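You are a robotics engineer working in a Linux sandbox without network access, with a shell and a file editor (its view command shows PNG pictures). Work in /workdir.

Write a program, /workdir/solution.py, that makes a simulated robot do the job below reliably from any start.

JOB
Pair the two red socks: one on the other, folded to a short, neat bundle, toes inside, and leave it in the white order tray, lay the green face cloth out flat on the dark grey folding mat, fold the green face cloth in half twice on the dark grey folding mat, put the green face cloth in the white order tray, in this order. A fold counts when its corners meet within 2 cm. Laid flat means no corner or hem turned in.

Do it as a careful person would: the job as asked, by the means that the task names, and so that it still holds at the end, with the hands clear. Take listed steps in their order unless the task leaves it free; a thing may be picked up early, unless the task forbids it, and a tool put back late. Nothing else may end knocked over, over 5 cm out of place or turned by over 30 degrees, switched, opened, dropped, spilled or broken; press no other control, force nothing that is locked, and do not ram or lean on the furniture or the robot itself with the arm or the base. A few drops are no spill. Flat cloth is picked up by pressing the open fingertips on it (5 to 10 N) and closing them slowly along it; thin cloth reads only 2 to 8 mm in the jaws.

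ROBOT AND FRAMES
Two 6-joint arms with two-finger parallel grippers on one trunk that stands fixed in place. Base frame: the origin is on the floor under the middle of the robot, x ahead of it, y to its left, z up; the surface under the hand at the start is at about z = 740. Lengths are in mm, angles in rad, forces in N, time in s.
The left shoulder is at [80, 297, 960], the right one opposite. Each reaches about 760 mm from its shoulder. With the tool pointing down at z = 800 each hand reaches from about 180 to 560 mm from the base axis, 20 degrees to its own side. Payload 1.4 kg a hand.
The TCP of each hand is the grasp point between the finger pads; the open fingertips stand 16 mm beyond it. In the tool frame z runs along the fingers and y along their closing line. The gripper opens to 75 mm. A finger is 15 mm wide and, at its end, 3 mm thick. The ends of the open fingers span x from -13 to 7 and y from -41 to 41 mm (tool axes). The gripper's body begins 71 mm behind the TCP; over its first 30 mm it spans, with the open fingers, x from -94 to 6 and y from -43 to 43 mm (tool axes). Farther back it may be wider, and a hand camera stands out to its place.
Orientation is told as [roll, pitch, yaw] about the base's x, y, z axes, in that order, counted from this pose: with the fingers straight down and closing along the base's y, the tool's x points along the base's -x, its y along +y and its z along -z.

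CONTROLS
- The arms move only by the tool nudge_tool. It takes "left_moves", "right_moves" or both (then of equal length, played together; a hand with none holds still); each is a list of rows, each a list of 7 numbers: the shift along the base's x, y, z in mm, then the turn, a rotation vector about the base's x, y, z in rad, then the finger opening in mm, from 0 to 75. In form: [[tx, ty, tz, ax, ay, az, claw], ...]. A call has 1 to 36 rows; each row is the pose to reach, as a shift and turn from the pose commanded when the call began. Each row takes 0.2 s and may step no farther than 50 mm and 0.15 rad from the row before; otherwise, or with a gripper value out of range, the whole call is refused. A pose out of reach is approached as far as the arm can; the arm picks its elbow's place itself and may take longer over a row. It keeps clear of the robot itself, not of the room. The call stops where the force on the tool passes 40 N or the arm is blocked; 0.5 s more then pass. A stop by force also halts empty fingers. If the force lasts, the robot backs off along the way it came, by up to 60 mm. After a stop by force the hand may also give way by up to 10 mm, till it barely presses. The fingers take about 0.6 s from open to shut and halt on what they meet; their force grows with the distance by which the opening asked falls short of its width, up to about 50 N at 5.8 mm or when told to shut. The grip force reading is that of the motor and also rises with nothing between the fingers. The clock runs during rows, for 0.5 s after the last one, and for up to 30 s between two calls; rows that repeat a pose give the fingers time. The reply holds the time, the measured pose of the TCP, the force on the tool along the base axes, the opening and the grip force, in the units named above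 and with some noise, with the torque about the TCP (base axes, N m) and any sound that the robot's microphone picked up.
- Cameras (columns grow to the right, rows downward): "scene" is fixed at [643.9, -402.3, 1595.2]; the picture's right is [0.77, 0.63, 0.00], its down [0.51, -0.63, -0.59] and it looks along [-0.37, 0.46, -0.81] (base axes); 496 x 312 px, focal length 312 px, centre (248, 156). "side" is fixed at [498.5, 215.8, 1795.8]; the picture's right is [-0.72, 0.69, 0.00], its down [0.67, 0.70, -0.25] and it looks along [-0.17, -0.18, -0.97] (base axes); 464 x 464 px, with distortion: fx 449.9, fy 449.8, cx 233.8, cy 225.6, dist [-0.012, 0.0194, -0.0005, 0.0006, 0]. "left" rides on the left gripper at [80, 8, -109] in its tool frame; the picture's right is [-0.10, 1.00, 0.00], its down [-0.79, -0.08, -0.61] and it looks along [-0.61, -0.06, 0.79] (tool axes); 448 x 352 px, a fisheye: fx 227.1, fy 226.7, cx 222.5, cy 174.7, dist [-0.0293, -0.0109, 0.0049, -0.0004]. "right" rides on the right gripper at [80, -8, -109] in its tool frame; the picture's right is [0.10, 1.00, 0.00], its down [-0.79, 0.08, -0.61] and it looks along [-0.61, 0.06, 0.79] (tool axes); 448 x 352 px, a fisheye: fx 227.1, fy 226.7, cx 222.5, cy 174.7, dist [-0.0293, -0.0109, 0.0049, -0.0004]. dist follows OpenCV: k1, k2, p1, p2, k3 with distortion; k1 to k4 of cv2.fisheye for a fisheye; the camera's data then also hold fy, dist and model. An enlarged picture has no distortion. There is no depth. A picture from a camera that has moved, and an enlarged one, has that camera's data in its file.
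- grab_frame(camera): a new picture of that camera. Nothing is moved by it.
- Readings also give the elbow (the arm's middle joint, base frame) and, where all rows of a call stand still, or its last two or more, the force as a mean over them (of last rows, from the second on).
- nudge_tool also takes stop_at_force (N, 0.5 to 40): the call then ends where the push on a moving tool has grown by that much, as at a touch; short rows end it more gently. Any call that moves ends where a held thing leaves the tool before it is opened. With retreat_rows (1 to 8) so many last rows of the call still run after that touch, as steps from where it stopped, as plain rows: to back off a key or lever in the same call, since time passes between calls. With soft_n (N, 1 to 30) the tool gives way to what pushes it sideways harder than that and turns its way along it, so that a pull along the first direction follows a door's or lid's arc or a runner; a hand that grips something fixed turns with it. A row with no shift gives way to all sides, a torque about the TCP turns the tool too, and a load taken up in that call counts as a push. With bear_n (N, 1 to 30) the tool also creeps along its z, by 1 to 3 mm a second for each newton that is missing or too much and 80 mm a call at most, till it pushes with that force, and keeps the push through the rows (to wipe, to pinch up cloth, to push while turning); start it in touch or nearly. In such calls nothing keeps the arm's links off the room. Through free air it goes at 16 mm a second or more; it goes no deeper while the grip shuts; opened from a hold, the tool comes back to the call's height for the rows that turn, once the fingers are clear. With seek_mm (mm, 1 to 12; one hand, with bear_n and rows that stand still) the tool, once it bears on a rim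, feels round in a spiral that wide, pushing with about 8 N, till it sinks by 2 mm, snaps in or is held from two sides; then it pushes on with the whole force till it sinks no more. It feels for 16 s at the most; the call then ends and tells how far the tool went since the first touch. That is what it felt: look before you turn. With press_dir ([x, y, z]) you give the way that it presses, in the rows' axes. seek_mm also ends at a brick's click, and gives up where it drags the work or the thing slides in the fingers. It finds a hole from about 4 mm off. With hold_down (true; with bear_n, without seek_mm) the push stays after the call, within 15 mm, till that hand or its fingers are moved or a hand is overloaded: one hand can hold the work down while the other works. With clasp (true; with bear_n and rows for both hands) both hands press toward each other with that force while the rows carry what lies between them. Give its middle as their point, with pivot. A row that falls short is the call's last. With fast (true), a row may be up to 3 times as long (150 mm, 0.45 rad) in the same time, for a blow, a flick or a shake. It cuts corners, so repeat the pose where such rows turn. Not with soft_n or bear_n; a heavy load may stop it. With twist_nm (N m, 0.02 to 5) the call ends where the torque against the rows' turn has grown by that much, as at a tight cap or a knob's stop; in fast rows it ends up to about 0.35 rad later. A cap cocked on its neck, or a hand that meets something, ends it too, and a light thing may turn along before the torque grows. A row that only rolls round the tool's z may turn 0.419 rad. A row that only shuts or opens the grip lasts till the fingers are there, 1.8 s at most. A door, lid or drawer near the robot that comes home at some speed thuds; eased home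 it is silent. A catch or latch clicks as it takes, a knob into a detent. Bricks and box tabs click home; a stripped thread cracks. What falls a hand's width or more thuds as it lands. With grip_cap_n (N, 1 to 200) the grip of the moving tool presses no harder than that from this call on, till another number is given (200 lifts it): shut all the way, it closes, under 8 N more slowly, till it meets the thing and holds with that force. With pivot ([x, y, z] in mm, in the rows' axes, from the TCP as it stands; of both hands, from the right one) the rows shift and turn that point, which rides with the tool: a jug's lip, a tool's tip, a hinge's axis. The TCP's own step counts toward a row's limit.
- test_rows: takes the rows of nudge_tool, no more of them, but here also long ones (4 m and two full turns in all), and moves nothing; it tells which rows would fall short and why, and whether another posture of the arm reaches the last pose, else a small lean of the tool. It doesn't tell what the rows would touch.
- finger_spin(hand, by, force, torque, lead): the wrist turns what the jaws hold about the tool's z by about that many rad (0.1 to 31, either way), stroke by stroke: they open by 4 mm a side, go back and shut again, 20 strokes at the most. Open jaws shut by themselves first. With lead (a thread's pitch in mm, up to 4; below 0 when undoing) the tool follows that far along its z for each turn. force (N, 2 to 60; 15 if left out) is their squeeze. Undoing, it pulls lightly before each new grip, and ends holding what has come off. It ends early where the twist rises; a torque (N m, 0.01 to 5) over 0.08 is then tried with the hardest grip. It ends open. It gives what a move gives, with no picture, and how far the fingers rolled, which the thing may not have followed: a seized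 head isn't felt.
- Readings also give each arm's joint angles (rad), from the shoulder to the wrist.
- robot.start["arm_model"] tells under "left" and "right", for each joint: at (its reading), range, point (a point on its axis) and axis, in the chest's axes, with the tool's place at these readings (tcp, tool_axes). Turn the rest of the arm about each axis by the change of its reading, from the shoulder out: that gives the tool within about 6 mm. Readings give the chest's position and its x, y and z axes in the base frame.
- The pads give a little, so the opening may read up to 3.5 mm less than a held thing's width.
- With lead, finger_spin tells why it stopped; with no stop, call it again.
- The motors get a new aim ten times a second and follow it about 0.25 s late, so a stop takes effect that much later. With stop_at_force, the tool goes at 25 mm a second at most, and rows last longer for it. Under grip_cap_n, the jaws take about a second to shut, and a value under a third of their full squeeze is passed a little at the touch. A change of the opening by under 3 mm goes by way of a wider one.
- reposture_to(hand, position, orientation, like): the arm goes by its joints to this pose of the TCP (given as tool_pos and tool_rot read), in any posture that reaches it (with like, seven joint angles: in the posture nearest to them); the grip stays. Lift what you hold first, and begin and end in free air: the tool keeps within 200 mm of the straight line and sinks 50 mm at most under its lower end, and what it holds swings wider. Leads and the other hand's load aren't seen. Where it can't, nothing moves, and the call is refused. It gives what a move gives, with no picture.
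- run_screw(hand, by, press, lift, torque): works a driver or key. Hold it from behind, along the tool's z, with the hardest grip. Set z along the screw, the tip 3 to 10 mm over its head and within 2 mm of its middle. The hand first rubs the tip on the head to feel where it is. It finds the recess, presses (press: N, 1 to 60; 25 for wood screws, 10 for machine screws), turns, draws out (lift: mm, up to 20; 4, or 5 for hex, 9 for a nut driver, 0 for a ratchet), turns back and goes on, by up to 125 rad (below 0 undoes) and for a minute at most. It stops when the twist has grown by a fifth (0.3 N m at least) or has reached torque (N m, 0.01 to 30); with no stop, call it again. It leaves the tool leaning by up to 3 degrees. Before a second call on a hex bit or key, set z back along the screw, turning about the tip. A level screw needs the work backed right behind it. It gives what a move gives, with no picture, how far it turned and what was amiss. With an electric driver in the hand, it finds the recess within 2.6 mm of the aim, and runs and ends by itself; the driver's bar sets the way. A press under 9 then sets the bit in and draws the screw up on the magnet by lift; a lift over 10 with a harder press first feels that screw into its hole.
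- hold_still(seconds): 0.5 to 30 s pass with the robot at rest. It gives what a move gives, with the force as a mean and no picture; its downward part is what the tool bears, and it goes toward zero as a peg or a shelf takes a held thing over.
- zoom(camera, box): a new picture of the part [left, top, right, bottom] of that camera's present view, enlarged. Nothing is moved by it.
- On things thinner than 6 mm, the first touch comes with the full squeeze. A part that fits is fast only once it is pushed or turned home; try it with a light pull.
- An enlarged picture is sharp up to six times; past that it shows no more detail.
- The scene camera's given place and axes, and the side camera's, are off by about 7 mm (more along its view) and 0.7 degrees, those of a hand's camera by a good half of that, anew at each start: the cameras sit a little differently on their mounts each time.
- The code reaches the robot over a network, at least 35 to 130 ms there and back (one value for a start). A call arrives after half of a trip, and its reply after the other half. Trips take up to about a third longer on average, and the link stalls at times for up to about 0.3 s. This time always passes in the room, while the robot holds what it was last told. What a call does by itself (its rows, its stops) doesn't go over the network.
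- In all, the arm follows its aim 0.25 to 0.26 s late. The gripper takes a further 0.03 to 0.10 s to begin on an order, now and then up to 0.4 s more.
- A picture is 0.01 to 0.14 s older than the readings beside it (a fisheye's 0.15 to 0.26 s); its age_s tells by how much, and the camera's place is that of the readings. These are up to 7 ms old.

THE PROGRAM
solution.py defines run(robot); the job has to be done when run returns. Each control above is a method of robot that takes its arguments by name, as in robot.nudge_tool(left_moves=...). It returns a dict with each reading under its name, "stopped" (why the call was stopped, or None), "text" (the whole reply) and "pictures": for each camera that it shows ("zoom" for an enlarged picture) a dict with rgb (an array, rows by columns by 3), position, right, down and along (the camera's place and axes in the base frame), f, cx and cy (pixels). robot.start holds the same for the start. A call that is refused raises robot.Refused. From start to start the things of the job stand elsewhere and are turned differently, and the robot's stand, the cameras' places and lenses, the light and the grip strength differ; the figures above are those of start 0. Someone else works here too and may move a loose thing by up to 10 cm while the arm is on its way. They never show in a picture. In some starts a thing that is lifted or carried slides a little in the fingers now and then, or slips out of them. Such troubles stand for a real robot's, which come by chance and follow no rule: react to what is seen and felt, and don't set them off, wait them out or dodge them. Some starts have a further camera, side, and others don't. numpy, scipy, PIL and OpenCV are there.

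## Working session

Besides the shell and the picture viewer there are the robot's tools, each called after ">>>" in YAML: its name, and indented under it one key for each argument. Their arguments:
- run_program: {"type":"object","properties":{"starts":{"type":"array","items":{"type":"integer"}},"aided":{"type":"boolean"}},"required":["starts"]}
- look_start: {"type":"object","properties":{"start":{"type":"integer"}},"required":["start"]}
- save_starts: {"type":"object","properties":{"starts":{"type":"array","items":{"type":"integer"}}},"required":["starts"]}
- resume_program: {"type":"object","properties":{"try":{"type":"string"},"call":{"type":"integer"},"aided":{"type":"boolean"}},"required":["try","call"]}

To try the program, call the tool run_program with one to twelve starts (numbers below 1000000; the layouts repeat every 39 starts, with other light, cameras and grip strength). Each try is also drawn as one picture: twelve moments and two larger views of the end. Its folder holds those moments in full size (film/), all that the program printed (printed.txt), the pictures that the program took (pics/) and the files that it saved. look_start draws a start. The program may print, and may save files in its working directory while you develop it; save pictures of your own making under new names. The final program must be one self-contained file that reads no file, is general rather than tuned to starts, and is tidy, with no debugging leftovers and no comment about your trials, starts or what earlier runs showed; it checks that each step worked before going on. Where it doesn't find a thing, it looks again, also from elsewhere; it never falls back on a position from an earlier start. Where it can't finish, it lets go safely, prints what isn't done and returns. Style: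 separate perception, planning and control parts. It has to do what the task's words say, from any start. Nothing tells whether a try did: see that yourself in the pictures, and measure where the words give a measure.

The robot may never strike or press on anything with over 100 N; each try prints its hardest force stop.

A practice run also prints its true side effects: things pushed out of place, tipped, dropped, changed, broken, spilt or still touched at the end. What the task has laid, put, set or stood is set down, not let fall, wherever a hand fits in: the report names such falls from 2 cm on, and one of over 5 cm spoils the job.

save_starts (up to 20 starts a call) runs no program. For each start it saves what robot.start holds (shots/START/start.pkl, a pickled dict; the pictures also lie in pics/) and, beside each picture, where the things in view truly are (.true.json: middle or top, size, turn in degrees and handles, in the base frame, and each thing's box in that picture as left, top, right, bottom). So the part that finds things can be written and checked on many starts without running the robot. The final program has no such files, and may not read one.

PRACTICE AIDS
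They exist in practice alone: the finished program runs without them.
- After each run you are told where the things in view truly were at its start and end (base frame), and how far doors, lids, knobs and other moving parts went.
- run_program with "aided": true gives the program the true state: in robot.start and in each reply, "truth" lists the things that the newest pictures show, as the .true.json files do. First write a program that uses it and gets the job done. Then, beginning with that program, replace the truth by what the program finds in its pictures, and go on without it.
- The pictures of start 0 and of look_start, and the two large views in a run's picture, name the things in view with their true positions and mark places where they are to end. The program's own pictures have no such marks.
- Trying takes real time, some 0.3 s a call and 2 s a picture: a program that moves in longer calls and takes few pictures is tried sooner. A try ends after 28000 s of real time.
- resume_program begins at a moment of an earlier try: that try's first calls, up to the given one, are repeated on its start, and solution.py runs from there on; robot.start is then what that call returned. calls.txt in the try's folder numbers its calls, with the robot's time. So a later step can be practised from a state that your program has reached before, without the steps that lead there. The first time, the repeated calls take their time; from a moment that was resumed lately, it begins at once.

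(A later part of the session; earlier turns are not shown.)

```bash
cd /workdir; mkdir -p dev; cat > dev/summ.py <<'E'
import json,pickle,numpy as np,os
for s in range(39):
    th={}
    seen=[]
    for cam in ['scene','side','left','right']:
        f=f'shots/{s}/pics/000_{cam}.true.json'
        if not os.path.exists(f): continue
        for t in json.load(open(f))['things']:
            key=(t['name'],tuple(t.get('centre',t.get('top'))))
            th[key]=t
    st=pickle.load(open(f'shots/{s}/start.pkl','rb'))
    print('==',s,list(st['pictures']),st['left_tool_pos'],st['right_tool_pos'],st['chest position'], 'scene',st['pictures']['scene']['position'],st['pictures']['scene']['f'],st['pictures']['scene']['rgb'].shape, st['pictures'].get('side',{}).get('position'))
    for k,t in th.items():
        print('   ',t['name'],t.get('centre',t.get('top')),t.get('size',''),t.get('yaw',''),t.get('corners',''),t.get('top_z',''))
E
python3 dev/summ.py
```

```text
== 0 ['scene', 'right', 'left', 'side'] [366.3, 241.9, 955.0] [267.4, -58.7, 954.4] [-0.1, -0.0, 959.9] scene [ 643.9 -402.3 1595.2] 311.6 (312, 496, 3) [ 498.5  215.8 1795.8]
    white order tray [390.0, 399.0, 745.0] [198.0, 328.0] 97.0  
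    red sock [287.0, 130.0, 746.0]   [[186.0, 26.0, 747.0], [231.0, 14.0, 747.0], [352.0, 267.0, 748.0], [295.0, 267.0, 749.0]] 754.0
    red sock [437.0, 110.0, 746.0]   [[336.0, 6.0, 747.0], [381.0, -6.0, 747.0], [502.0, 247.0, 748.0], [445.0, 247.0, 749.0]] 754.0
    green face cloth [373.0, -164.0, 760.0]   [[269.0, -166.0, 755.0], [435.0, -234.0, 758.0], [481.0, -123.0, 743.0], [341.0, -74.0, 745.0]] 795.0
    dark grey folding mat [350.0, 130.0, 742.0] [330.0, 390.0] 90.0  
    white order tray [390.0, 399.0, 761.0] [210.0, 340.0, 40.0] -83.0  
    brown folding box lid flap [330.0, -357.0, 741.0]    
== 1 ['scene', 'right', 'left', 'side'] [321.2, 81.6, 956.5] [300.0, -255.5, 990.4] [0.1, -0.1, 960.0] scene [ 857.2  310.8 1619.5] 386.5 (312, 496, 3) [ 409.3   46.6 2160. ]
    white order tray [500.0, 215.0, 744.0] [198.0, 328.0] 90.0  
    red sock [437.0, -70.0, 746.0]   [[336.0, -174.0, 747.0], [381.0, -186.0, 747.0], [502.0, 67.0, 748.0], [445.0, 67.0, 749.0]] 754.0
    red sock [587.0, -90.0, 746.0]   [[486.0, -194.0, 747.0], [531.0, -206.0, 747.0], [652.0, 47.0, 748.0], [595.0, 47.0, 749.0]] 754.0
    green face cloth [549.0, -364.0, 757.0]   [[447.0, -358.0, 751.0], [567.0, -453.0, 756.0], [707.0, -316.0, 743.0], [597.0, -266.0, 743.0]] 792.0
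    dark grey folding mat [500.0, -70.0, 742.0] [330.0, 390.0] 90.0  
    white order tray [500.0, 215.0, 760.0] [210.0, 340.0, 40.0] -90.0  
    brown folding box lid flap [480.0, -557.0, 741.0]    
== 2 ['scene', 'right', 'left', 'side'] [256.4, 89.7, 1020.7] [289.4, -167.4, 993.9] [-0.2, 0.1, 959.9] scene [ 694.5  562.5 1532.6] 389.4 (312, 496, 3) [ 650.6 -281.3 1739.4]
    white order tray [450.0, 265.0, 744.0] [198.0, 328.0] 90.0  
    red sock [387.0, -20.0, 746.0]   [[286.0, -124.0, 747.0], [331.0, -136.0, 747.0], [452.0, 117.0, 748.0], [395.0, 117.0, 749.0]] 754.0
    red sock [537.0, -40.0, 746.0]   [[436.0, -144.0, 747.0], [481.0, -156.0, 747.0], [602.0, 97.0, 748.0], [545.0, 97.0, 749.0]] 754.0
    green face cloth [414.0, -303.0, 760.0]   [[311.0, -307.0, 753.0], [476.0, -376.0, 759.0], [521.0, -261.0, 743.0], [383.0, -214.0, 746.0]] 794.0
    dark grey folding mat [450.0, -20.0, 742.0] [330.0, 390.0] 90.0  
    white order tray [450.0, 265.0, 760.0] [210.0, 340.0, 40.0] -90.0  
    brown folding box lid flap [430.0, -507.0, 741.0]    
== 3 ['scene', 'right', 'left', 'side'] [350.6, 182.9, 956.8] [256.5, -90.5, 1013.0] [0.2, -0.1, 959.8] scene [ 698.9 -755.4 1766.6] 428.6 (312, 496, 3) [ 615.6  -87.9 1742. ]
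    white order tray [431.0, 366.0, 744.0] [198.0, 328.0] -89.0  
    red sock [287.0, 80.0, 746.0]   [[186.0, -24.0, 747.0], [231.0, -36.0, 747.0], [352.0, 217.0, 748.0], [295.0, 217.0, 749.0]] 754.0
    red sock [437.0, 60.0, 746.0]   [[336.0, -44.0, 747.0], [381.0, -56.0, 747.0], [502.0, 197.0, 748.0], [445.0, 197.0, 749.0]] 754.0
    green face cloth [378.0, -203.0, 760.0]   [[275.0, -205.0, 752.0], [441.0, -274.0, 759.0], [486.0, -168.0, 752.0], [345.0, -115.0, 744.0]] 794.0
    dark grey folding mat [350.0, 80.0, 742.0] [330.0, 390.0] 90.0  
    white order tray [431.0, 366.0, 760.0] [210.0, 340.0, 40.0] 91.0  
    brown folding box lid flap [330.0, -407.0, 741.0]    
== 4 ['scene', 'right', 'left', 'side'] [351.2, 178.1, 955.4] [314.2, -104.6, 955.6] [0.0, 0.2, 960.0] scene [ 600.  -651.4 1422. ] 331.6 (312, 496, 3) [ 585.3   63.7 1785.5]
    white order tray [654.0, 323.0, 745.0] [198.0, 328.0] 85.0  
    red sock [337.0, 80.0, 746.0]   [[236.0, -24.0, 747.0], [281.0, -36.0, 747.0], [402.0, 217.0, 748.0], [345.0, 217.0, 749.0]] 754.0
    red sock [487.0, 60.0, 746.0]   [[386.0, -44.0, 747.0], [431.0, -56.0, 747.0], [552.0, 197.0, 748.0], [495.0, 197.0, 749.0]] 754.0
    green face cloth [345.0, -206.0, 758.0]   [[236.0, -209.0, 749.0], [369.0, -286.0, 760.0], [493.0, -175.0, 743.0], [430.0, -124.0, 750.0]] 794.0
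    dark grey folding mat [400.0, 80.0, 742.0] [330.0, 390.0] 90.0  
    brown folding box lid flap [380.0, -407.0, 741.0]    
    white order tray [654.0, 323.0, 761.0] [210.0, 340.0, 40.0] -95.0  
    brown folding box left lid wing [278.0, -497.0, 741.0]    
== 5 ['scene', 'right', 'left', 'side'] [304.2, 136.2, 955.2] [309.6, -117.7, 992.6] [-0.0, 0.1, 959.9] scene [ 793.3  779.6 1855.1] 428.6 (312, 496, 3) [ 708.1  111.9 2134.5]
    white order tray [564.0, 317.0, 744.0] [198.0, 328.0] -87.0  
    red sock [437.0, 30.0, 746.0]   [[336.0, -74.0, 747.0], [381.0, -86.0, 747.0], [502.0, 167.0, 748.0], [445.0, 167.0, 749.0]] 754.0
    red sock [587.0, 10.0, 746.0]   [[486.0, -94.0, 747.0], [531.0, -106.0, 747.0], [652.0, 147.0, 748.0], [595.0, 147.0, 749.0]] 754.0
    green face cloth [471.0, -257.0, 759.0]   [[368.0, -252.0, 759.0], [526.0, -337.0, 759.0], [611.0, -201.0, 743.0], [432.0, -178.0, 745.0]] 794.0
    dark grey folding mat [500.0, 30.0, 742.0] [330.0, 390.0] 90.0  
    white order tray [564.0, 317.0, 760.0] [210.0, 340.0, 40.0] 93.0  
== 6 ['scene', 'right', 'left', 'side'] [327.2, 223.2, 955.1] [317.5, -95.4, 955.4] [-0.0, -0.0, 959.9] scene [ 663.   531.4 1628.4] 356.1 (312, 496, 3) [ 718.2   43.1 2116.6]
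    white order tray [450.0, 365.0, 744.0] [198.0, 328.0] 90.0  
    red sock [387.0, 80.0, 746.0]   [[286.0, -24.0, 747.0], [331.0, -36.0, 747.0], [452.0, 217.0, 748.0], [395.0, 217.0, 749.0]] 754.0
    red sock [576.0, 54.0, 746.0]   [[475.0, -49.0, 747.0], [520.0, -61.0, 747.0], [641.0, 192.0, 747.0], [584.0, 192.0, 749.0]] 754.0
    green face cloth [474.0, -202.0, 758.0]   [[371.0, -188.0, 751.0], [491.0, -287.0, 770.0], [624.0, -133.0, 743.0], [559.0, -112.0, 746.0]] 793.0
    dark grey folding mat [450.0, 80.0, 742.0] [330.0, 390.0] 90.0  
    white order tray [450.0, 365.0, 760.0] [210.0, 340.0, 40.0] -90.0  
    brown folding box lid flap [430.0, -407.0, 741.0]    
== 7 ['scene', 'right', 'left', 'side'] [293.0, 158.0, 1019.3] [266.1, -48.5, 955.8] [-0.0, -0.1, 960.1] scene [ 686.9 -299.  1639.7] 301.3 (312, 496, 3) [ 556.1   70.9 2136.1]
    white order tray [350.0, 365.0, 744.0] [198.0, 328.0] 90.0  
    red sock [287.0, 80.0, 746.0]   [[186.0, -24.0, 747.0], [231.0, -36.0, 747.0], [352.0, 217.0, 748.0], [295.0, 217.0, 749.0]] 754.0
    red sock [437.0, 60.0, 746.0]   [[336.0, -44.0, 747.0], [381.0, -56.0, 747.0], [502.0, 197.0, 748.0], [445.0, 197.0, 749.0]] 754.0
    green face cloth [331.0, -201.0, 759.0]   [[240.0, -226.0, 751.0], [379.0, -286.0, 756.0], [464.0, -112.0, 743.0], [250.0, -142.0, 743.0]] 799.0
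    dark grey folding mat [350.0, 80.0, 742.0] [330.0, 390.0] 90.0  
    white order tray [350.0, 365.0, 760.0] [210.0, 340.0, 40.0] -90.0  
    brown folding box lid flap [330.0, -407.0, 741.0]    
== 8 ['scene', 'right', 'left', 'side'] [319.9, 98.5, 955.2] [305.0, -134.1, 955.1] [-0.1, 0.1, 959.9] scene [ 530.6  751.  1370.6] 347.1 (312, 496, 3) [ 470.2   46.  1814. ]
    white order tray [500.0, 265.0, 744.0] [198.0, 328.0] 90.0  
    red sock [437.0, -20.0, 746.0]   [[336.0, -124.0, 747.0], [381.0, -136.0, 747.0], [502.0, 117.0, 748.0], [445.0, 117.0, 749.0]] 754.0
    red sock [587.0, -40.0, 746.0]   [[486.0, -144.0, 747.0], [531.0, -156.0, 747.0], [652.0, 97.0, 748.0], [595.0, 97.0, 749.0]] 754.0
    green face cloth [505.0, -295.0, 759.0]   [[448.0, -362.0, 746.0], [640.0, -308.0, 743.0], [616.0, -257.0, 745.0], [426.0, -219.0, 743.0]] 796.0
    dark grey folding mat [500.0, -20.0, 742.0] [330.0, 390.0] 90.0  
    white order tray [500.0, 265.0, 760.0] [210.0, 340.0, 40.0] -90.0  
== 9 ['scene', 'right', 'left', 'side'] [333.8, 213.6, 955.3] [322.1, -81.3, 955.6] [-0.1, 0.0, 960.1] scene [ 622.3  755.3 1452.4] 341.7 (312, 496, 3) [ 541.    63.7 1803.3]
    white order tray [500.0, 365.0, 744.0] [198.0, 328.0] 90.0  
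    red sock [437.0, 80.0, 746.0]   [[336.0, -24.0, 747.0], [381.0, -36.0, 747.0], [502.0, 217.0, 748.0], [445.0, 217.0, 749.0]] 754.0
    red sock [587.0, 60.0, 746.0]   [[486.0, -44.0, 747.0], [531.0, -56.0, 747.0], [652.0, 197.0, 748.0], [595.0, 197.0, 749.0]] 754.0
    green face cloth [456.0, -206.0, 759.0]   [[352.0, -210.0, 762.0], [514.0, -297.0, 762.0], [600.0, -134.0, 743.0], [400.0, -115.0, 745.0]] 794.0
    dark grey folding mat [500.0, 80.0, 742.0] [330.0, 390.0] 90.0  
    white order tray [500.0, 365.0, 760.0] [210.0, 340.0, 40.0] -90.0  
    brown folding box lid flap [480.0, -407.0, 741.0]    
== 10 ['scene', 'right', 'left', 'side'] [313.4, 106.8, 954.5] [299.8, -144.5, 994.0] [-0.1, 0.1, 960.1] scene [ 710.9 -548.4 1573.6] 289.8 (312, 496, 3) [ 681.6  321.5 2084.2]
    white order tray [450.0, 265.0, 744.0] [198.0, 328.0] 90.0  
    red sock [387.0, -20.0, 746.0]   [[286.0, -124.0, 747.0], [331.0, -136.0, 747.0], [452.0, 117.0, 748.0], [395.0, 117.0, 749.0]] 754.0
    red sock [537.0, -40.0, 746.0]   [[436.0, -144.0, 747.0], [481.0, -156.0, 747.0], [602.0, 97.0, 748.0], [545.0, 97.0, 749.0]] 754.0
    green face cloth [469.0, -304.0, 759.0]   [[366.0, -308.0, 762.0], [526.0, -398.0, 761.0], [610.0, -224.0, 743.0], [414.0, -214.0, 746.0]] 794.0
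    dark grey folding mat [450.0, -20.0, 742.0] [330.0, 390.0] 90.0  
    white order tray [450.0, 265.0, 760.0] [210.0, 340.0, 40.0] -90.0  
== 11 ['scene', 'right', 'left', 'side'] [343.0, 198.1, 955.1] [269.3, -39.5, 957.0] [0.0, 0.1, 959.9] scene [ 738.6 -356.6 1631.3] 316.0 (312, 496, 3) [ 687.4  -44.8 2139.4]
    white order tray [559.0, 441.0, 744.0] [198.0, 328.0] -89.0  
    red sock [387.0, 130.0, 746.0]   [[286.0, 26.0, 747.0], [331.0, 14.0, 747.0], [452.0, 267.0, 748.0], [395.0, 267.0, 749.0]] 754.0
    red sock [537.0, 110.0, 746.0]   [[436.0, 6.0, 747.0], [481.0, -6.0, 747.0], [602.0, 247.0, 748.0], [545.0, 247.0, 749.0]] 754.0
    green face cloth [458.0, -149.0, 759.0]   [[355.0, -140.0, 762.0], [469.0, -231.0, 765.0], [610.0, -107.0, 743.0], [439.0, -55.0, 743.0]] 796.0
    dark grey folding mat [450.0, 130.0, 742.0] [330.0, 390.0] 90.0  
    white order tray [559.0, 441.0, 760.0] [210.0, 340.0, 40.0] 91.0  
    brown folding box lid flap [430.0, -357.0, 741.0]    
== 12 ['scene', 'right', 'left', 'side'] [330.0, 219.8, 954.9] [268.8, -35.2, 988.5] [0.1, -0.1, 959.6] scene [ 857.2 1008.1 1679.3] 428.6 (312, 496, 3) [ 575.2  360.6 1772.6]
    white order tray [500.0, 415.0, 744.0] [198.0, 328.0] 90.0  
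    red sock [437.0, 130.0, 746.0]   [[336.0, 26.0, 747.0], [381.0, 14.0, 747.0], [502.0, 267.0, 748.0], [445.0, 267.0, 749.0]] 754.0
    red sock [587.0, 110.0, 746.0]   [[486.0, 6.0, 747.0], [531.0, -6.0, 747.0], [652.0, 247.0, 748.0], [595.0, 247.0, 749.0]] 754.0
    green face cloth [494.0, -138.0, 759.0]   [[395.0, -146.0, 752.0], [551.0, -228.0, 756.0], [618.0, -37.0, 743.0], [457.0, -54.0, 745.0]] 795.0
    dark grey folding mat [500.0, 130.0, 742.0] [330.0, 390.0] 90.0  
    white order tray [500.0, 415.0, 760.0] [210.0, 340.0, 40.0] -90.0  
== 13 ['scene', 'right', 'left', 'side'] [352.2, 180.7, 955.4] [264.8, -63.6, 954.9] [-0.1, 0.0, 960.0] scene [ 734.4 -373.9 1616.5] 285.8 (312, 496, 3) [ 751.5   41.8 2107.1]
    white order tray [450.0, 365.0, 744.0] [198.0, 328.0] 90.0  
    red sock [387.0, 80.0, 746.0]   [[286.0, -24.0, 747.0], [331.0, -36.0, 747.0], [452.0, 217.0, 748.0], [395.0, 217.0, 749.0]] 754.0
    red sock [569.0, 60.0, 746.0]   [[469.0, -45.0, 747.0], [515.0, -56.0, 748.0], [633.0, 198.0, 747.0], [576.0, 197.0, 749.0]] 754.0
    green face cloth [425.0, -216.0, 760.0]   [[324.0, -218.0, 751.0], [483.0, -299.0, 757.0], [537.0, -164.0, 743.0], [387.0, -130.0, 746.0]] 795.0
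    dark grey folding mat [450.0, 80.0, 742.0] [330.0, 390.0] 90.0  
    white order tray [450.0, 365.0, 760.0] [210.0, 340.0, 40.0] -90.0  
== 14 ['scene', 'right', 'left', 'side'] [334.5, 210.9, 955.9] [269.2, -39.4, 957.2] [-0.1, 0.0, 960.0] scene [ 725.6 -597.9 1360.9] 395.7 (312, 496, 3) [ 362.8  206.9 2170. ]
    white order tray [400.0, 415.0, 744.0] [198.0, 328.0] 90.0  
    red sock [337.0, 130.0, 746.0]   [[236.0, 26.0, 747.0], [281.0, 14.0, 747.0], [402.0, 267.0, 748.0], [345.0, 267.0, 749.0]] 754.0
    red sock [487.0, 110.0, 746.0]   [[386.0, 6.0, 747.0], [431.0, -6.0, 747.0], [552.0, 247.0, 748.0], [495.0, 247.0, 749.0]] 754.0
    green face cloth [395.0, -160.0, 760.0]   [[299.0, -172.0, 760.0], [454.0, -242.0, 757.0], [507.0, -107.0, 747.0], [360.0, -74.0, 745.0]] 795.0
    dark grey folding mat [400.0, 130.0, 742.0] [330.0, 390.0] 90.0  
    white order tray [400.0, 415.0, 760.0] [210.0, 340.0, 40.0] -90.0  
    brown folding box lid flap [380.0, -357.0, 741.0]    
== 15 ['scene', 'right', 'left', 'side'] [301.1, 142.9, 1003.4] [317.2, -92.8, 956.2] [-0.1, 0.1, 960.0] scene [ 597.7 1095.9 1608. ] 428.6 (312, 496, 3) [ 646.7   10.  1774.5]
    white order tray [491.0, 373.0, 744.0] [198.0, 328.0] -82.0  
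    red sock [337.0, 80.0, 746.0]   [[236.0, -24.0, 747.0], [281.0, -36.0, 747.0], [402.0, 217.0, 748.0], [345.0, 217.0, 749.0]] 754.0
    red sock [487.0, 60.0, 746.0]   [[386.0, -44.0, 747.0], [431.0, -56.0, 747.0], [552.0, 197.0, 748.0], [495.0, 197.0, 749.0]] 754.0
    green face cloth [453.0, -206.0, 760.0]   [[350.0, -216.0, 755.0], [520.0, -273.0, 758.0], [553.0, -151.0, 743.0], [412.0, -124.0, 746.0]] 795.0
    dark grey folding mat [400.0, 80.0, 742.0] [330.0, 390.0] 90.0  
    brown folding box lid flap [380.0, -407.0, 741.0]    
    white order tray [491.0, 373.0, 760.0] [210.0, 340.0, 40.0] 98.0  
== 16 ['scene', 'right', 'left', 'side'] [320.8, 96.7, 954.7] [332.6, -210.7, 954.8] [0.1, 0.1, 960.0] scene [ 563.2  739.4 1366.9] 364.7 (312, 496, 3) [ 675.   186.6 1746.5]
    white order tray [450.0, 265.0, 744.0] [198.0, 328.0] 90.0  
    red sock [387.0, -20.0, 746.0]   [[286.0, -124.0, 747.0], [331.0, -136.0, 747.0], [452.0, 117.0, 748.0], [395.0, 117.0, 749.0]] 754.0
    red sock [537.0, -40.0, 746.0]   [[436.0, -144.0, 747.0], [481.0, -156.0, 747.0], [602.0, 97.0, 748.0], [545.0, 97.0, 749.0]] 754.0
    green face cloth [476.0, -313.0, 759.0]   [[386.0, -338.0, 770.0], [534.0, -400.0, 758.0], [596.0, -208.0, 743.0], [435.0, -235.0, 745.0]] 795.0
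    dark grey folding mat [450.0, -20.0, 742.0] [330.0, 390.0] 90.0  
    white order tray [450.0, 265.0, 760.0] [210.0, 340.0, 40.0] -90.0  
    brown folding box lid flap [430.0, -507.0, 741.0]    
    brown folding box left lid wing [328.0, -597.0, 741.0]    
== 17 ['scene', 'right', 'left', 'side'] [349.0, 186.8, 956.0] [292.9, -158.1, 982.7] [-0.0, 0.0, 960.1] scene [ 786.6  566.6 1548.7] 391.9 (312, 496, 3) [ 654.6  231.7 2130.7]
    white order tray [500.0, 315.0, 744.0] [198.0, 328.0] 90.0  
    red sock [437.0, 30.0, 746.0]   [[336.0, -74.0, 747.0], [381.0, -86.0, 747.0], [502.0, 167.0, 748.0], [445.0, 167.0, 749.0]] 754.0
    red sock [587.0, 10.0, 746.0]   [[486.0, -94.0, 747.0], [531.0, -106.0, 747.0], [652.0, 147.0, 748.0], [595.0, 147.0, 749.0]] 754.0
    green face cloth [572.0, -251.0, 760.0]   [[469.0, -260.0, 754.0], [637.0, -321.0, 758.0], [673.0, -198.0, 743.0], [529.0, -168.0, 745.0]] 795.0
< truncated lines 139-178 >
...130.0, 746.0]   [[336.0, 26.0, 747.0], [381.0, 14.0, 747.0], [502.0, 267.0, 748.0], [445.0, 267.0, 749.0]] 754.0
    red sock [587.0, 110.0, 746.0]   [[486.0, 6.0, 747.0], [531.0, -6.0, 747.0], [652.0, 247.0, 748.0], [595.0, 247.0, 749.0]] 754.0
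    green face cloth [480.0, -156.0, 760.0]   [[405.0, -185.0, 769.0], [538.0, -242.0, 758.0], [590.0, -103.0, 743.0], [434.0, -76.0, 745.0]] 797.0
    dark grey folding mat [500.0, 130.0, 742.0] [330.0, 390.0] 90.0  
    brown folding box lid flap [480.0, -357.0, 741.0]    
    white order tray [526.0, 402.0, 761.0] [210.0, 340.0, 40.0] -88.0  
    brown folding box left lid wing [378.0, -447.0, 741.0]    
    brown folding box lid [480.0, -450.0, 741.0]    
== 23 ['scene', 'right', 'left', 'side'] [316.3, 99.0, 955.9] [305.6, -131.8, 955.9] [0.1, 0.0, 960.1] scene [ 731.  -670.1 1371.6] 310.8 (312, 496, 3) [ 596.7 -158.2 1772.2]
    white order tray [450.0, 315.0, 744.0] [198.0, 328.0] 90.0  
    red sock [387.0, 30.0, 746.0]   [[286.0, -74.0, 747.0], [331.0, -86.0, 747.0], [452.0, 167.0, 748.0], [395.0, 167.0, 749.0]] 754.0
    red sock [573.0, 18.0, 746.0]   [[472.0, -86.0, 747.0], [517.0, -98.0, 748.0], [638.0, 155.0, 747.0], [581.0, 155.0, 749.0]] 754.0
    green face cloth [410.0, -244.0, 759.0]   [[322.0, -271.0, 768.0], [466.0, -334.0, 756.0], [534.0, -142.0, 743.0], [372.0, -160.0, 745.0]] 795.0
    dark grey folding mat [450.0, 30.0, 742.0] [330.0, 390.0] 90.0  
    white order tray [450.0, 315.0, 760.0] [210.0, 340.0, 40.0] -90.0  
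    brown folding box lid flap [430.0, -457.0, 741.0]    
== 24 ['scene', 'right', 'left', 'side'] [313.3, 107.9, 955.7] [353.2, -234.1, 955.0] [-0.2, -0.1, 960.1] scene [ 595.1  594.9 1507.9] 371.5 (312, 496, 3) [ 758.2  115.3 2082.1]
    white order tray [414.0, 241.0, 745.0] [198.0, 328.0] 86.0  
    red sock [337.0, -20.0, 746.0]   [[236.0, -124.0, 747.0], [281.0, -136.0, 747.0], [402.0, 117.0, 748.0], [345.0, 117.0, 749.0]] 754.0
    red sock [487.0, -40.0, 746.0]   [[386.0, -144.0, 747.0], [431.0, -156.0, 747.0], [552.0, 97.0, 748.0], [495.0, 97.0, 749.0]] 754.0
    green face cloth [440.0, -298.0, 758.0]   [[332.0, -249.0, 743.0], [370.0, -354.0, 771.0], [517.0, -334.0, 746.0], [592.0, -217.0, 743.0]] 794.0
    dark grey folding mat [400.0, -20.0, 742.0] [330.0, 390.0] 90.0  
    white order tray [414.0, 241.0, 761.0] [210.0, 340.0, 40.0] -94.0  
    brown folding box lid flap [380.0, -507.0, 741.0]    
    brown folding box lid [380.0, -600.0, 741.0]    
    brown folding box left lid wing [278.0, -597.0, 741.0]    
    brown folding box right lid wing [482.0, -597.0, 741.0]    
== 25 ['scene', 'right', 'left', 'side'] [286.4, 175.6, 999.1] [269.0, -38.0, 956.4] [0.0, 0.1, 959.9] scene [ 787.   476.8 1641.8] 384.5 (312, 496, 3) [ 757.  -123.5 2098. ]
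    white order tray [450.0, 415.0, 744.0] [198.0, 328.0] 90.0  
    red sock [387.0, 130.0, 746.0]   [[286.0, 26.0, 747.0], [331.0, 14.0, 747.0], [452.0, 267.0, 748.0], [395.0, 267.0, 749.0]] 754.0
    red sock [537.0, 110.0, 746.0]   [[436.0, 6.0, 747.0], [481.0, -6.0, 747.0], [602.0, 247.0, 748.0], [545.0, 247.0, 749.0]] 754.0
    green face cloth [462.0, -152.0, 757.0]   [[354.0, -98.0, 743.0], [412.0, -221.0, 744.0], [528.0, -234.0, 764.0], [596.0, -67.0, 743.0]] 792.0
    dark grey folding mat [450.0, 130.0, 742.0] [330.0, 390.0] 90.0  
    white order tray [450.0, 415.0, 760.0] [210.0, 340.0, 40.0] -90.0  
    brown folding box lid flap [430.0, -357.0, 741.0]    
== 26 ['scene', 'right', 'left', 'side'] [290.3, 166.2, 1021.7] [266.3, -59.4, 954.8] [0.1, 0.2, 960.0] scene [ 671.   712.7 1464.1] 364.8 (312, 496, 3) [ 748.3  -66.5 2101.7]
    white order tray [450.0, 365.0, 744.0] [198.0, 328.0] 90.0  
    red sock [387.0, 80.0, 746.0]   [[286.0, -24.0, 747.0], [331.0, -36.0, 747.0], [452.0, 217.0, 748.0], [395.0, 217.0, 749.0]] 754.0
    red sock [537.0, 60.0, 746.0]   [[436.0, -44.0, 747.0], [481.0, -56.0, 747.0], [602.0, 197.0, 748.0], [545.0, 197.0, 749.0]] 754.0
    green face cloth [436.0, -192.0, 760.0]   [[334.0, -204.0, 757.0], [396.0, -265.0, 743.0], [593.0, -127.0, 743.0], [518.0, -93.0, 748.0]] 798.0
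    dark grey folding mat [450.0, 80.0, 742.0] [330.0, 390.0] 90.0  
    white order tray [450.0, 365.0, 760.0] [210.0, 340.0, 40.0] -90.0  
    brown folding box lid flap [430.0, -407.0, 741.0]    
== 27 ['scene', 'right', 'left', 'side'] [336.6, 208.9, 954.5] [266.6, -61.7, 991.5] [-0.0, -0.1, 960.0] scene [ 533.3 -647.  1926.5] 402.1 (312, 496, 3) [ 639.3  313.5 1738.5]
    white order tray [450.0, 365.0, 744.0] [198.0, 328.0] 90.0  
    red sock [387.0, 80.0, 746.0]   [[286.0, -24.0, 747.0], [331.0, -36.0, 747.0], [452.0, 217.0, 748.0], [395.0, 217.0, 749.0]] 754.0
    red sock [575.0, 64.0, 746.0]   [[476.0, -41.0, 747.0], [521.0, -52.0, 748.0], [638.0, 202.0, 747.0], [581.0, 201.0, 749.0]] 754.0
    green face cloth [426.0, -214.0, 757.0]   [[313.0, -221.0, 750.0], [448.0, -305.0, 750.0], [585.0, -180.0, 743.0], [407.0, -102.0, 749.0]] 792.0
    dark grey folding mat [450.0, 80.0, 742.0] [330.0, 390.0] 90.0  
    white order tray [450.0, 365.0, 760.0] [210.0, 340.0, 40.0] -90.0  
== 28 ['scene', 'right', 'left', 'side'] [304.1, 135.5, 1012.4] [308.4, -121.1, 955.6] [0.2, -0.1, 960.0] scene [ 766.3 -408.2 1633.6] 300.1 (312, 496, 3) [ 561.4  150.6 1799.1]
    white order tray [500.0, 315.0, 744.0] [198.0, 328.0] 90.0  
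    red sock [437.0, 30.0, 746.0]   [[336.0, -74.0, 747.0], [381.0, -86.0, 747.0], [502.0, 167.0, 748.0], [445.0, 167.0, 749.0]] 754.0
    red sock [587.0, 10.0, 746.0]   [[486.0, -94.0, 747.0], [531.0, -106.0, 747.0], [652.0, 147.0, 748.0], [595.0, 147.0, 749.0]] 754.0
    green face cloth [506.0, -238.0, 759.0]   [[401.0, -247.0, 757.0], [462.0, -310.0, 743.0], [664.0, -170.0, 743.0], [572.0, -140.0, 743.0]] 794.0
    dark grey folding mat [500.0, 30.0, 742.0] [330.0, 390.0] 90.0  
    white order tray [500.0, 315.0, 760.0] [210.0, 340.0, 40.0] -90.0  
    brown folding box lid flap [480.0, -457.0, 741.0]    
== 29 ['scene', 'right', 'left', 'side'] [266.0, 46.1, 999.9] [341.2, -260.4, 955.1] [-0.1, 0.0, 960.0] scene [ 442.9  504.9 1607.3] 296.0 (312, 496, 3) [ 687.6 -357.3 2108.7]
    white order tray [500.0, 215.0, 744.0] [198.0, 328.0] 90.0  
    red sock [437.0, -70.0, 746.0]   [[336.0, -174.0, 747.0], [381.0, -186.0, 747.0], [502.0, 67.0, 748.0], [445.0, 67.0, 749.0]] 754.0
    red sock [587.0, -90.0, 746.0]   [[486.0, -194.0, 747.0], [531.0, -206.0, 747.0], [652.0, 47.0, 748.0], [595.0, 47.0, 749.0]] 754.0
    green face cloth [489.0, -350.0, 759.0]   [[393.0, -351.0, 760.0], [545.0, -432.0, 757.0], [625.0, -273.0, 743.0], [447.0, -268.0, 745.0]] 797.0
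    dark grey folding mat [500.0, -70.0, 742.0] [330.0, 390.0] 90.0  
    brown folding box lid flap [480.0, -557.0, 741.0]    
    white order tray [500.0, 215.0, 760.0] [210.0, 340.0, 40.0] -90.0  
    brown folding box left lid wing [378.0, -647.0, 741.0]    
== 30 ['scene', 'right', 'left', 'side'] [264.9, 56.4, 957.9] [294.4, -154.2, 1002.5] [-0.1, 0.0, 960.0] scene [ 738.5 -544.2 1533.8] 301.3 (312, 496, 3) [ 401.5 -250.7 2144.2]
    white order tray [400.0, 265.0, 744.0] [198.0, 328.0] 90.0  
    red sock [337.0, -20.0, 746.0]   [[236.0, -124.0, 747.0], [281.0, -136.0, 747.0], [402.0, 117.0, 748.0], [345.0, 117.0, 749.0]] 754.0
    red sock [523.0, -26.0, 746.0]   [[424.0, -132.0, 747.0], [470.0, -143.0, 748.0], [586.0, 113.0, 747.0], [529.0, 111.0, 749.0]] 754.0
    green face cloth [388.0, -292.0, 759.0]   [[284.0, -300.0, 753.0], [450.0, -369.0, 759.0], [525.0, -225.0, 743.0], [351.0, -209.0, 745.0]] 794.0
    dark grey folding mat [400.0, -20.0, 742.0] [330.0, 390.0] 90.0  
    white order tray [400.0, 265.0, 760.0] [210.0, 340.0, 40.0] -90.0  
== 31 ['scene', 'right', 'left', 'side'] [344.1, 192.3, 955.9] [323.8, -79.6, 957.9] [0.0, -0.0, 960.2] scene [ 617.  -600.1 1444.8] 311.7 (312, 496, 3) [ 644.9   15.4 1783.1]
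    white order tray [450.0, 415.0, 744.0] [198.0, 328.0] 90.0  
    red sock [387.0, 130.0, 746.0]   [[286.0, 26.0, 747.0], [331.0, 14.0, 747.0], [452.0, 267.0, 748.0], [395.0, 267.0, 749.0]] 754.0
    red sock [537.0, 110.0, 746.0]   [[436.0, 6.0, 747.0], [481.0, -6.0, 747.0], [602.0, 247.0, 748.0], [545.0, 247.0, 749.0]] 754.0
    green face cloth [421.0, -161.0, 759.0]   [[319.0, -167.0, 753.0], [478.0, -248.0, 757.0], [547.0, -58.0, 743.0], [379.0, -83.0, 745.0]] 795.0
    dark grey folding mat [450.0, 130.0, 742.0] [330.0, 390.0] 90.0  
    white order tray [450.0, 415.0, 760.0] [210.0, 340.0, 40.0] -90.0  
    brown folding box lid flap [430.0, -357.0, 741.0]    
    brown folding box left lid wing [328.0, -447.0, 741.0]    
    brown folding box lid [430.0, -450.0, 741.0]    
== 32 ['scene', 'right', 'left', 'side'] [287.3, 168.4, 1013.1] [311.4, -113.9, 955.4] [0.1, -0.1, 960.2] scene [ 711.8  520.2 1549.8] 408.5 (312, 496, 3) [ 257.4  150.8 1792.8]
    white order tray [405.0, 348.0, 745.0] [198.0, 328.0] 92.0  
    red sock [287.0, 80.0, 746.0]   [[186.0, -24.0, 747.0], [231.0, -36.0, 747.0], [352.0, 217.0, 748.0], [295.0, 217.0, 749.0]] 754.0
    red sock [437.0, 60.0, 746.0]   [[336.0, -44.0, 747.0], [381.0, -56.0, 747.0], [502.0, 197.0, 748.0], [445.0, 197.0, 749.0]] 754.0
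    green face cloth [308.0, -210.0, 758.0]   [[205.0, -212.0, 745.0], [354.0, -297.0, 756.0], [448.0, -128.0, 743.0], [282.0, -127.0, 743.0]] 792.0
    dark grey folding mat [350.0, 80.0, 742.0] [330.0, 390.0] 90.0  
    white order tray [405.0, 348.0, 761.0] [210.0, 340.0, 40.0] -88.0  
    brown folding box lid flap [330.0, -407.0, 741.0]    
    brown folding box lid [330.0, -500.0, 741.0]    
== 33 ['scene', 'right', 'left', 'side'] [301.0, 141.7, 1006.1] [313.5, -110.8, 955.3] [0.1, -0.2, 960.2] scene [ 453.5  684.4 1549.9] 316.1 (312, 496, 3) [ 718.3  344.2 2070.1]
    white order tray [400.0, 365.0, 744.0] [198.0, 328.0] 90.0  
    red sock [337.0, 80.0, 746.0]   [[236.0, -24.0, 747.0], [281.0, -36.0, 747.0], [402.0, 217.0, 748.0], [345.0, 217.0, 749.0]] 754.0
    red sock [487.0, 60.0, 746.0]   [[386.0, -44.0, 747.0], [431.0, -56.0, 747.0], [552.0, 197.0, 748.0], [495.0, 197.0, 749.0]] 754.0
    green face cloth [440.0, -203.0, 759.0]   [[336.0, -212.0, 758.0], [397.0, -275.0, 743.0], [597.0, -131.0, 743.0], [518.0, -104.0, 745.0]] 794.0
    dark grey folding mat [400.0, 80.0, 742.0] [330.0, 390.0] 90.0  
    white order tray [400.0, 365.0, 760.0] [210.0, 340.0, 40.0] -90.0  
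    brown folding box lid flap [380.0, -407.0, 741.0]    
    brown folding box left lid wing [278.0, -497.0, 741.0]    
    brown folding box lid [380.0, -500.0, 741.0]    
== 34 ['scene', 'right', 'left', 'side'] [355.6, 171.3, 955.5] [266.8, -73.0, 1005.1] [0.0, 0.2, 960.0] scene [ 697.2 -619.7 1375.3] 377.6 (312, 496, 3) [ 491.   -83.8 2143.9]
    white order tray [400.0, 365.0, 744.0] [198.0, 328.0] 90.0  
    red sock [337.0, 80.0, 746.0]   [[236.0, -24.0, 747.0], [281.0, -36.0, 747.0], [402.0, 217.0, 748.0], [345.0, 217.0, 749.0]] 754.0
    red sock [521.0, 46.0, 746.0]   [[418.0, -55.0, 747.0], [462.0, -68.0, 748.0], [589.0, 182.0, 747.0], [532.0, 183.0, 749.0]] 754.0
    green face cloth [373.0, -204.0, 760.0]   [[268.0, -213.0, 760.0], [374.0, -278.0, 764.0], [532.0, -138.0, 743.0], [414.0, -103.0, 743.0]] 796.0
    dark grey folding mat [400.0, 80.0, 742.0] [330.0, 390.0] 90.0  
    white order tray [400.0, 365.0, 760.0] [210.0, 340.0, 40.0] -90.0  
    brown folding box lid flap [380.0, -407.0, 741.0]    
== 35 ['scene', 'right', 'left', 'side'] [256.7, 88.2, 1020.1] [344.6, -189.5, 954.9] [-0.1, 0.1, 959.8] scene [ 651.2  631.4 1480.7] 375.7 (312, 496, 3) [ 653.8  -42.5 1778.5]
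    white order tray [450.0, 265.0, 744.0] [198.0, 328.0] 90.0  
    red sock [387.0, -20.0, 746.0]   [[286.0, -124.0, 747.0], [331.0, -136.0, 747.0], [452.0, 117.0, 748.0], [395.0, 117.0, 749.0]] 754.0
    red sock [537.0, -40.0, 746.0]   [[436.0, -144.0, 747.0], [481.0, -156.0, 747.0], [602.0, 97.0, 748.0], [545.0, 97.0, 749.0]] 754.0
    green face cloth [480.0, -319.0, 760.0]   [[382.0, -321.0, 758.0], [530.0, -399.0, 751.0], [591.0, -286.0, 743.0], [447.0, -233.0, 745.0]] 796.0
    dark grey folding mat [450.0, -20.0, 742.0] [330.0, 390.0] 90.0  
    white order tray [450.0, 265.0, 760.0] [210.0, 340.0, 40.0] -90.0  
    brown folding box lid flap [430.0, -507.0, 741.0]    
== 36 ['scene', 'right', 'left', 'side'] [271.4, 34.7, 983.7] [373.7, -217.6, 955.4] [-0.1, 0.1, 960.2] scene [ 788.8 -544.4 1600.1] 273.7 (312, 496, 3) [ 726.1   55.9 1761.9]
    white order tray [500.0, 215.0, 744.0] [198.0, 328.0] 90.0  
    red sock [437.0, -70.0, 746.0]   [[336.0, -174.0, 747.0], [381.0, -186.0, 747.0], [502.0, 67.0, 748.0], [445.0, 67.0, 749.0]] 754.0
    red sock [587.0, -90.0, 746.0]   [[486.0, -194.0, 747.0], [531.0, -206.0, 747.0], [652.0, 47.0, 748.0], [595.0, 47.0, 749.0]] 754.0
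    green face cloth [524.0, -359.0, 760.0]   [[456.0, -398.0, 772.0], [582.0, -442.0, 760.0], [634.0, -313.0, 753.0], [482.0, -277.0, 745.0]] 797.0
    dark grey folding mat [500.0, -70.0, 742.0] [330.0, 390.0] 90.0  
    white order tray [500.0, 215.0, 760.0] [210.0, 340.0, 40.0] -90.0  
    brown folding box lid flap [480.0, -557.0, 741.0]    
== 37 ['scene', 'right', 'left', 'side'] [264.9, 56.9, 957.5] [372.6, -192.3, 955.3] [0.1, -0.3, 959.8] scene [ 700.   574.3 1541.2] 375.1 (312, 496, 3) [ 678.8 -209.9 2130. ]
    white order tray [500.0, 265.0, 744.0] [198.0, 328.0] 90.0  
    red sock [437.0, -20.0, 746.0]   [[336.0, -124.0, 747.0], [381.0, -136.0, 747.0], [502.0, 117.0, 748.0], [445.0, 117.0, 749.0]] 754.0
    red sock [587.0, -40.0, 746.0]   [[486.0, -144.0, 747.0], [531.0, -156.0, 747.0], [652.0, 97.0, 748.0], [595.0, 97.0, 749.0]] 754.0
    green face cloth [458.0, -305.0, 760.0]   [[355.0, -318.0, 759.0], [495.0, -384.0, 757.0], [610.0, -225.0, 743.0], [448.0, -209.0, 743.0]] 798.0
    dark grey folding mat [500.0, -20.0, 742.0] [330.0, 390.0] 90.0  
    white order tray [500.0, 265.0, 760.0] [210.0, 340.0, 40.0] -90.0  
    brown folding box lid flap [480.0, -507.0, 741.0]    
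== 38 ['scene', 'right', 'left', 'side'] [340.0, 256.7, 1005.7] [264.2, -64.6, 986.5] [0.0, 0.1, 960.0] scene [ 627.2 -459.1 1563.7] 399.5 (312, 496, 3) [ 542.3  292.8 1772.9]
    white order tray [350.0, 415.0, 744.0] [198.0, 328.0] 90.0  
    red sock [287.0, 130.0, 746.0]   [[186.0, 26.0, 747.0], [231.0, 14.0, 747.0], [352.0, 267.0, 748.0], [295.0, 267.0, 749.0]] 754.0
    red sock [437.0, 110.0, 746.0]   [[336.0, 6.0, 747.0], [381.0, -6.0, 747.0], [502.0, 247.0, 748.0], [445.0, 247.0, 749.0]] 754.0
    green face cloth [341.0, -156.0, 759.0]   [[236.0, -165.0, 757.0], [297.0, -229.0, 743.0], [499.0, -87.0, 743.0], [393.0, -57.0, 743.0]] 794.0
    dark grey folding mat [350.0, 130.0, 742.0] [330.0, 390.0] 90.0  
    white order tray [350.0, 415.0, 760.0] [210.0, 340.0, 40.0] -90.0  
    brown folding box lid flap [330.0, -357.0, 741.0]    
```

```bash
cd /workdir; cat > dev/mont.py <<'E'
import cv2,numpy as np,sys
def mont(ims,cols,scale=1.0,labels=None):
    h=max(i.shape[0] for i in ims); w=max(i.shape[1] for i in ims)
    rows=(len(ims)+cols-1)//cols
    M=np.zeros((rows*h,cols*w,3),np.uint8)
    for k,i in enumerate(ims):
        r,c=divmod(k,cols)
        M[r*h:r*h+i.shape[0],c*w:c*w+i.shape[1]]=i
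        if labels: cv2.putText(M,str(labels[k]),(c*w+4,r*h+16),0,0.55,(0,255,255),2)
    if scale!=1: M=cv2.resize(M,None,fx=scale,fy=scale,interpolation=cv2.INTER_AREA if scale<1 else cv2.INTER_CUBIC)
    return M
E
python3 - <<'E'
import sys; sys.path.insert(0,'dev')
from mont import *
ss=list(range(1,13))
cv2.imwrite('dev/m1.png',mont([cv2.imread(f'shots/{s}/pics/000_scene.png') for s in ss],3,1,ss))
cv2.imwrite('dev/m2.png',mont([cv2.imread(f'shots/{s}/pics/000_side.png') for s in ss],4,0.9,ss))
import os
print([s for s in range(39) if not os.path.exists(f'shots/{s}/pics/000_side.png')])
E
```

```text
[]
```

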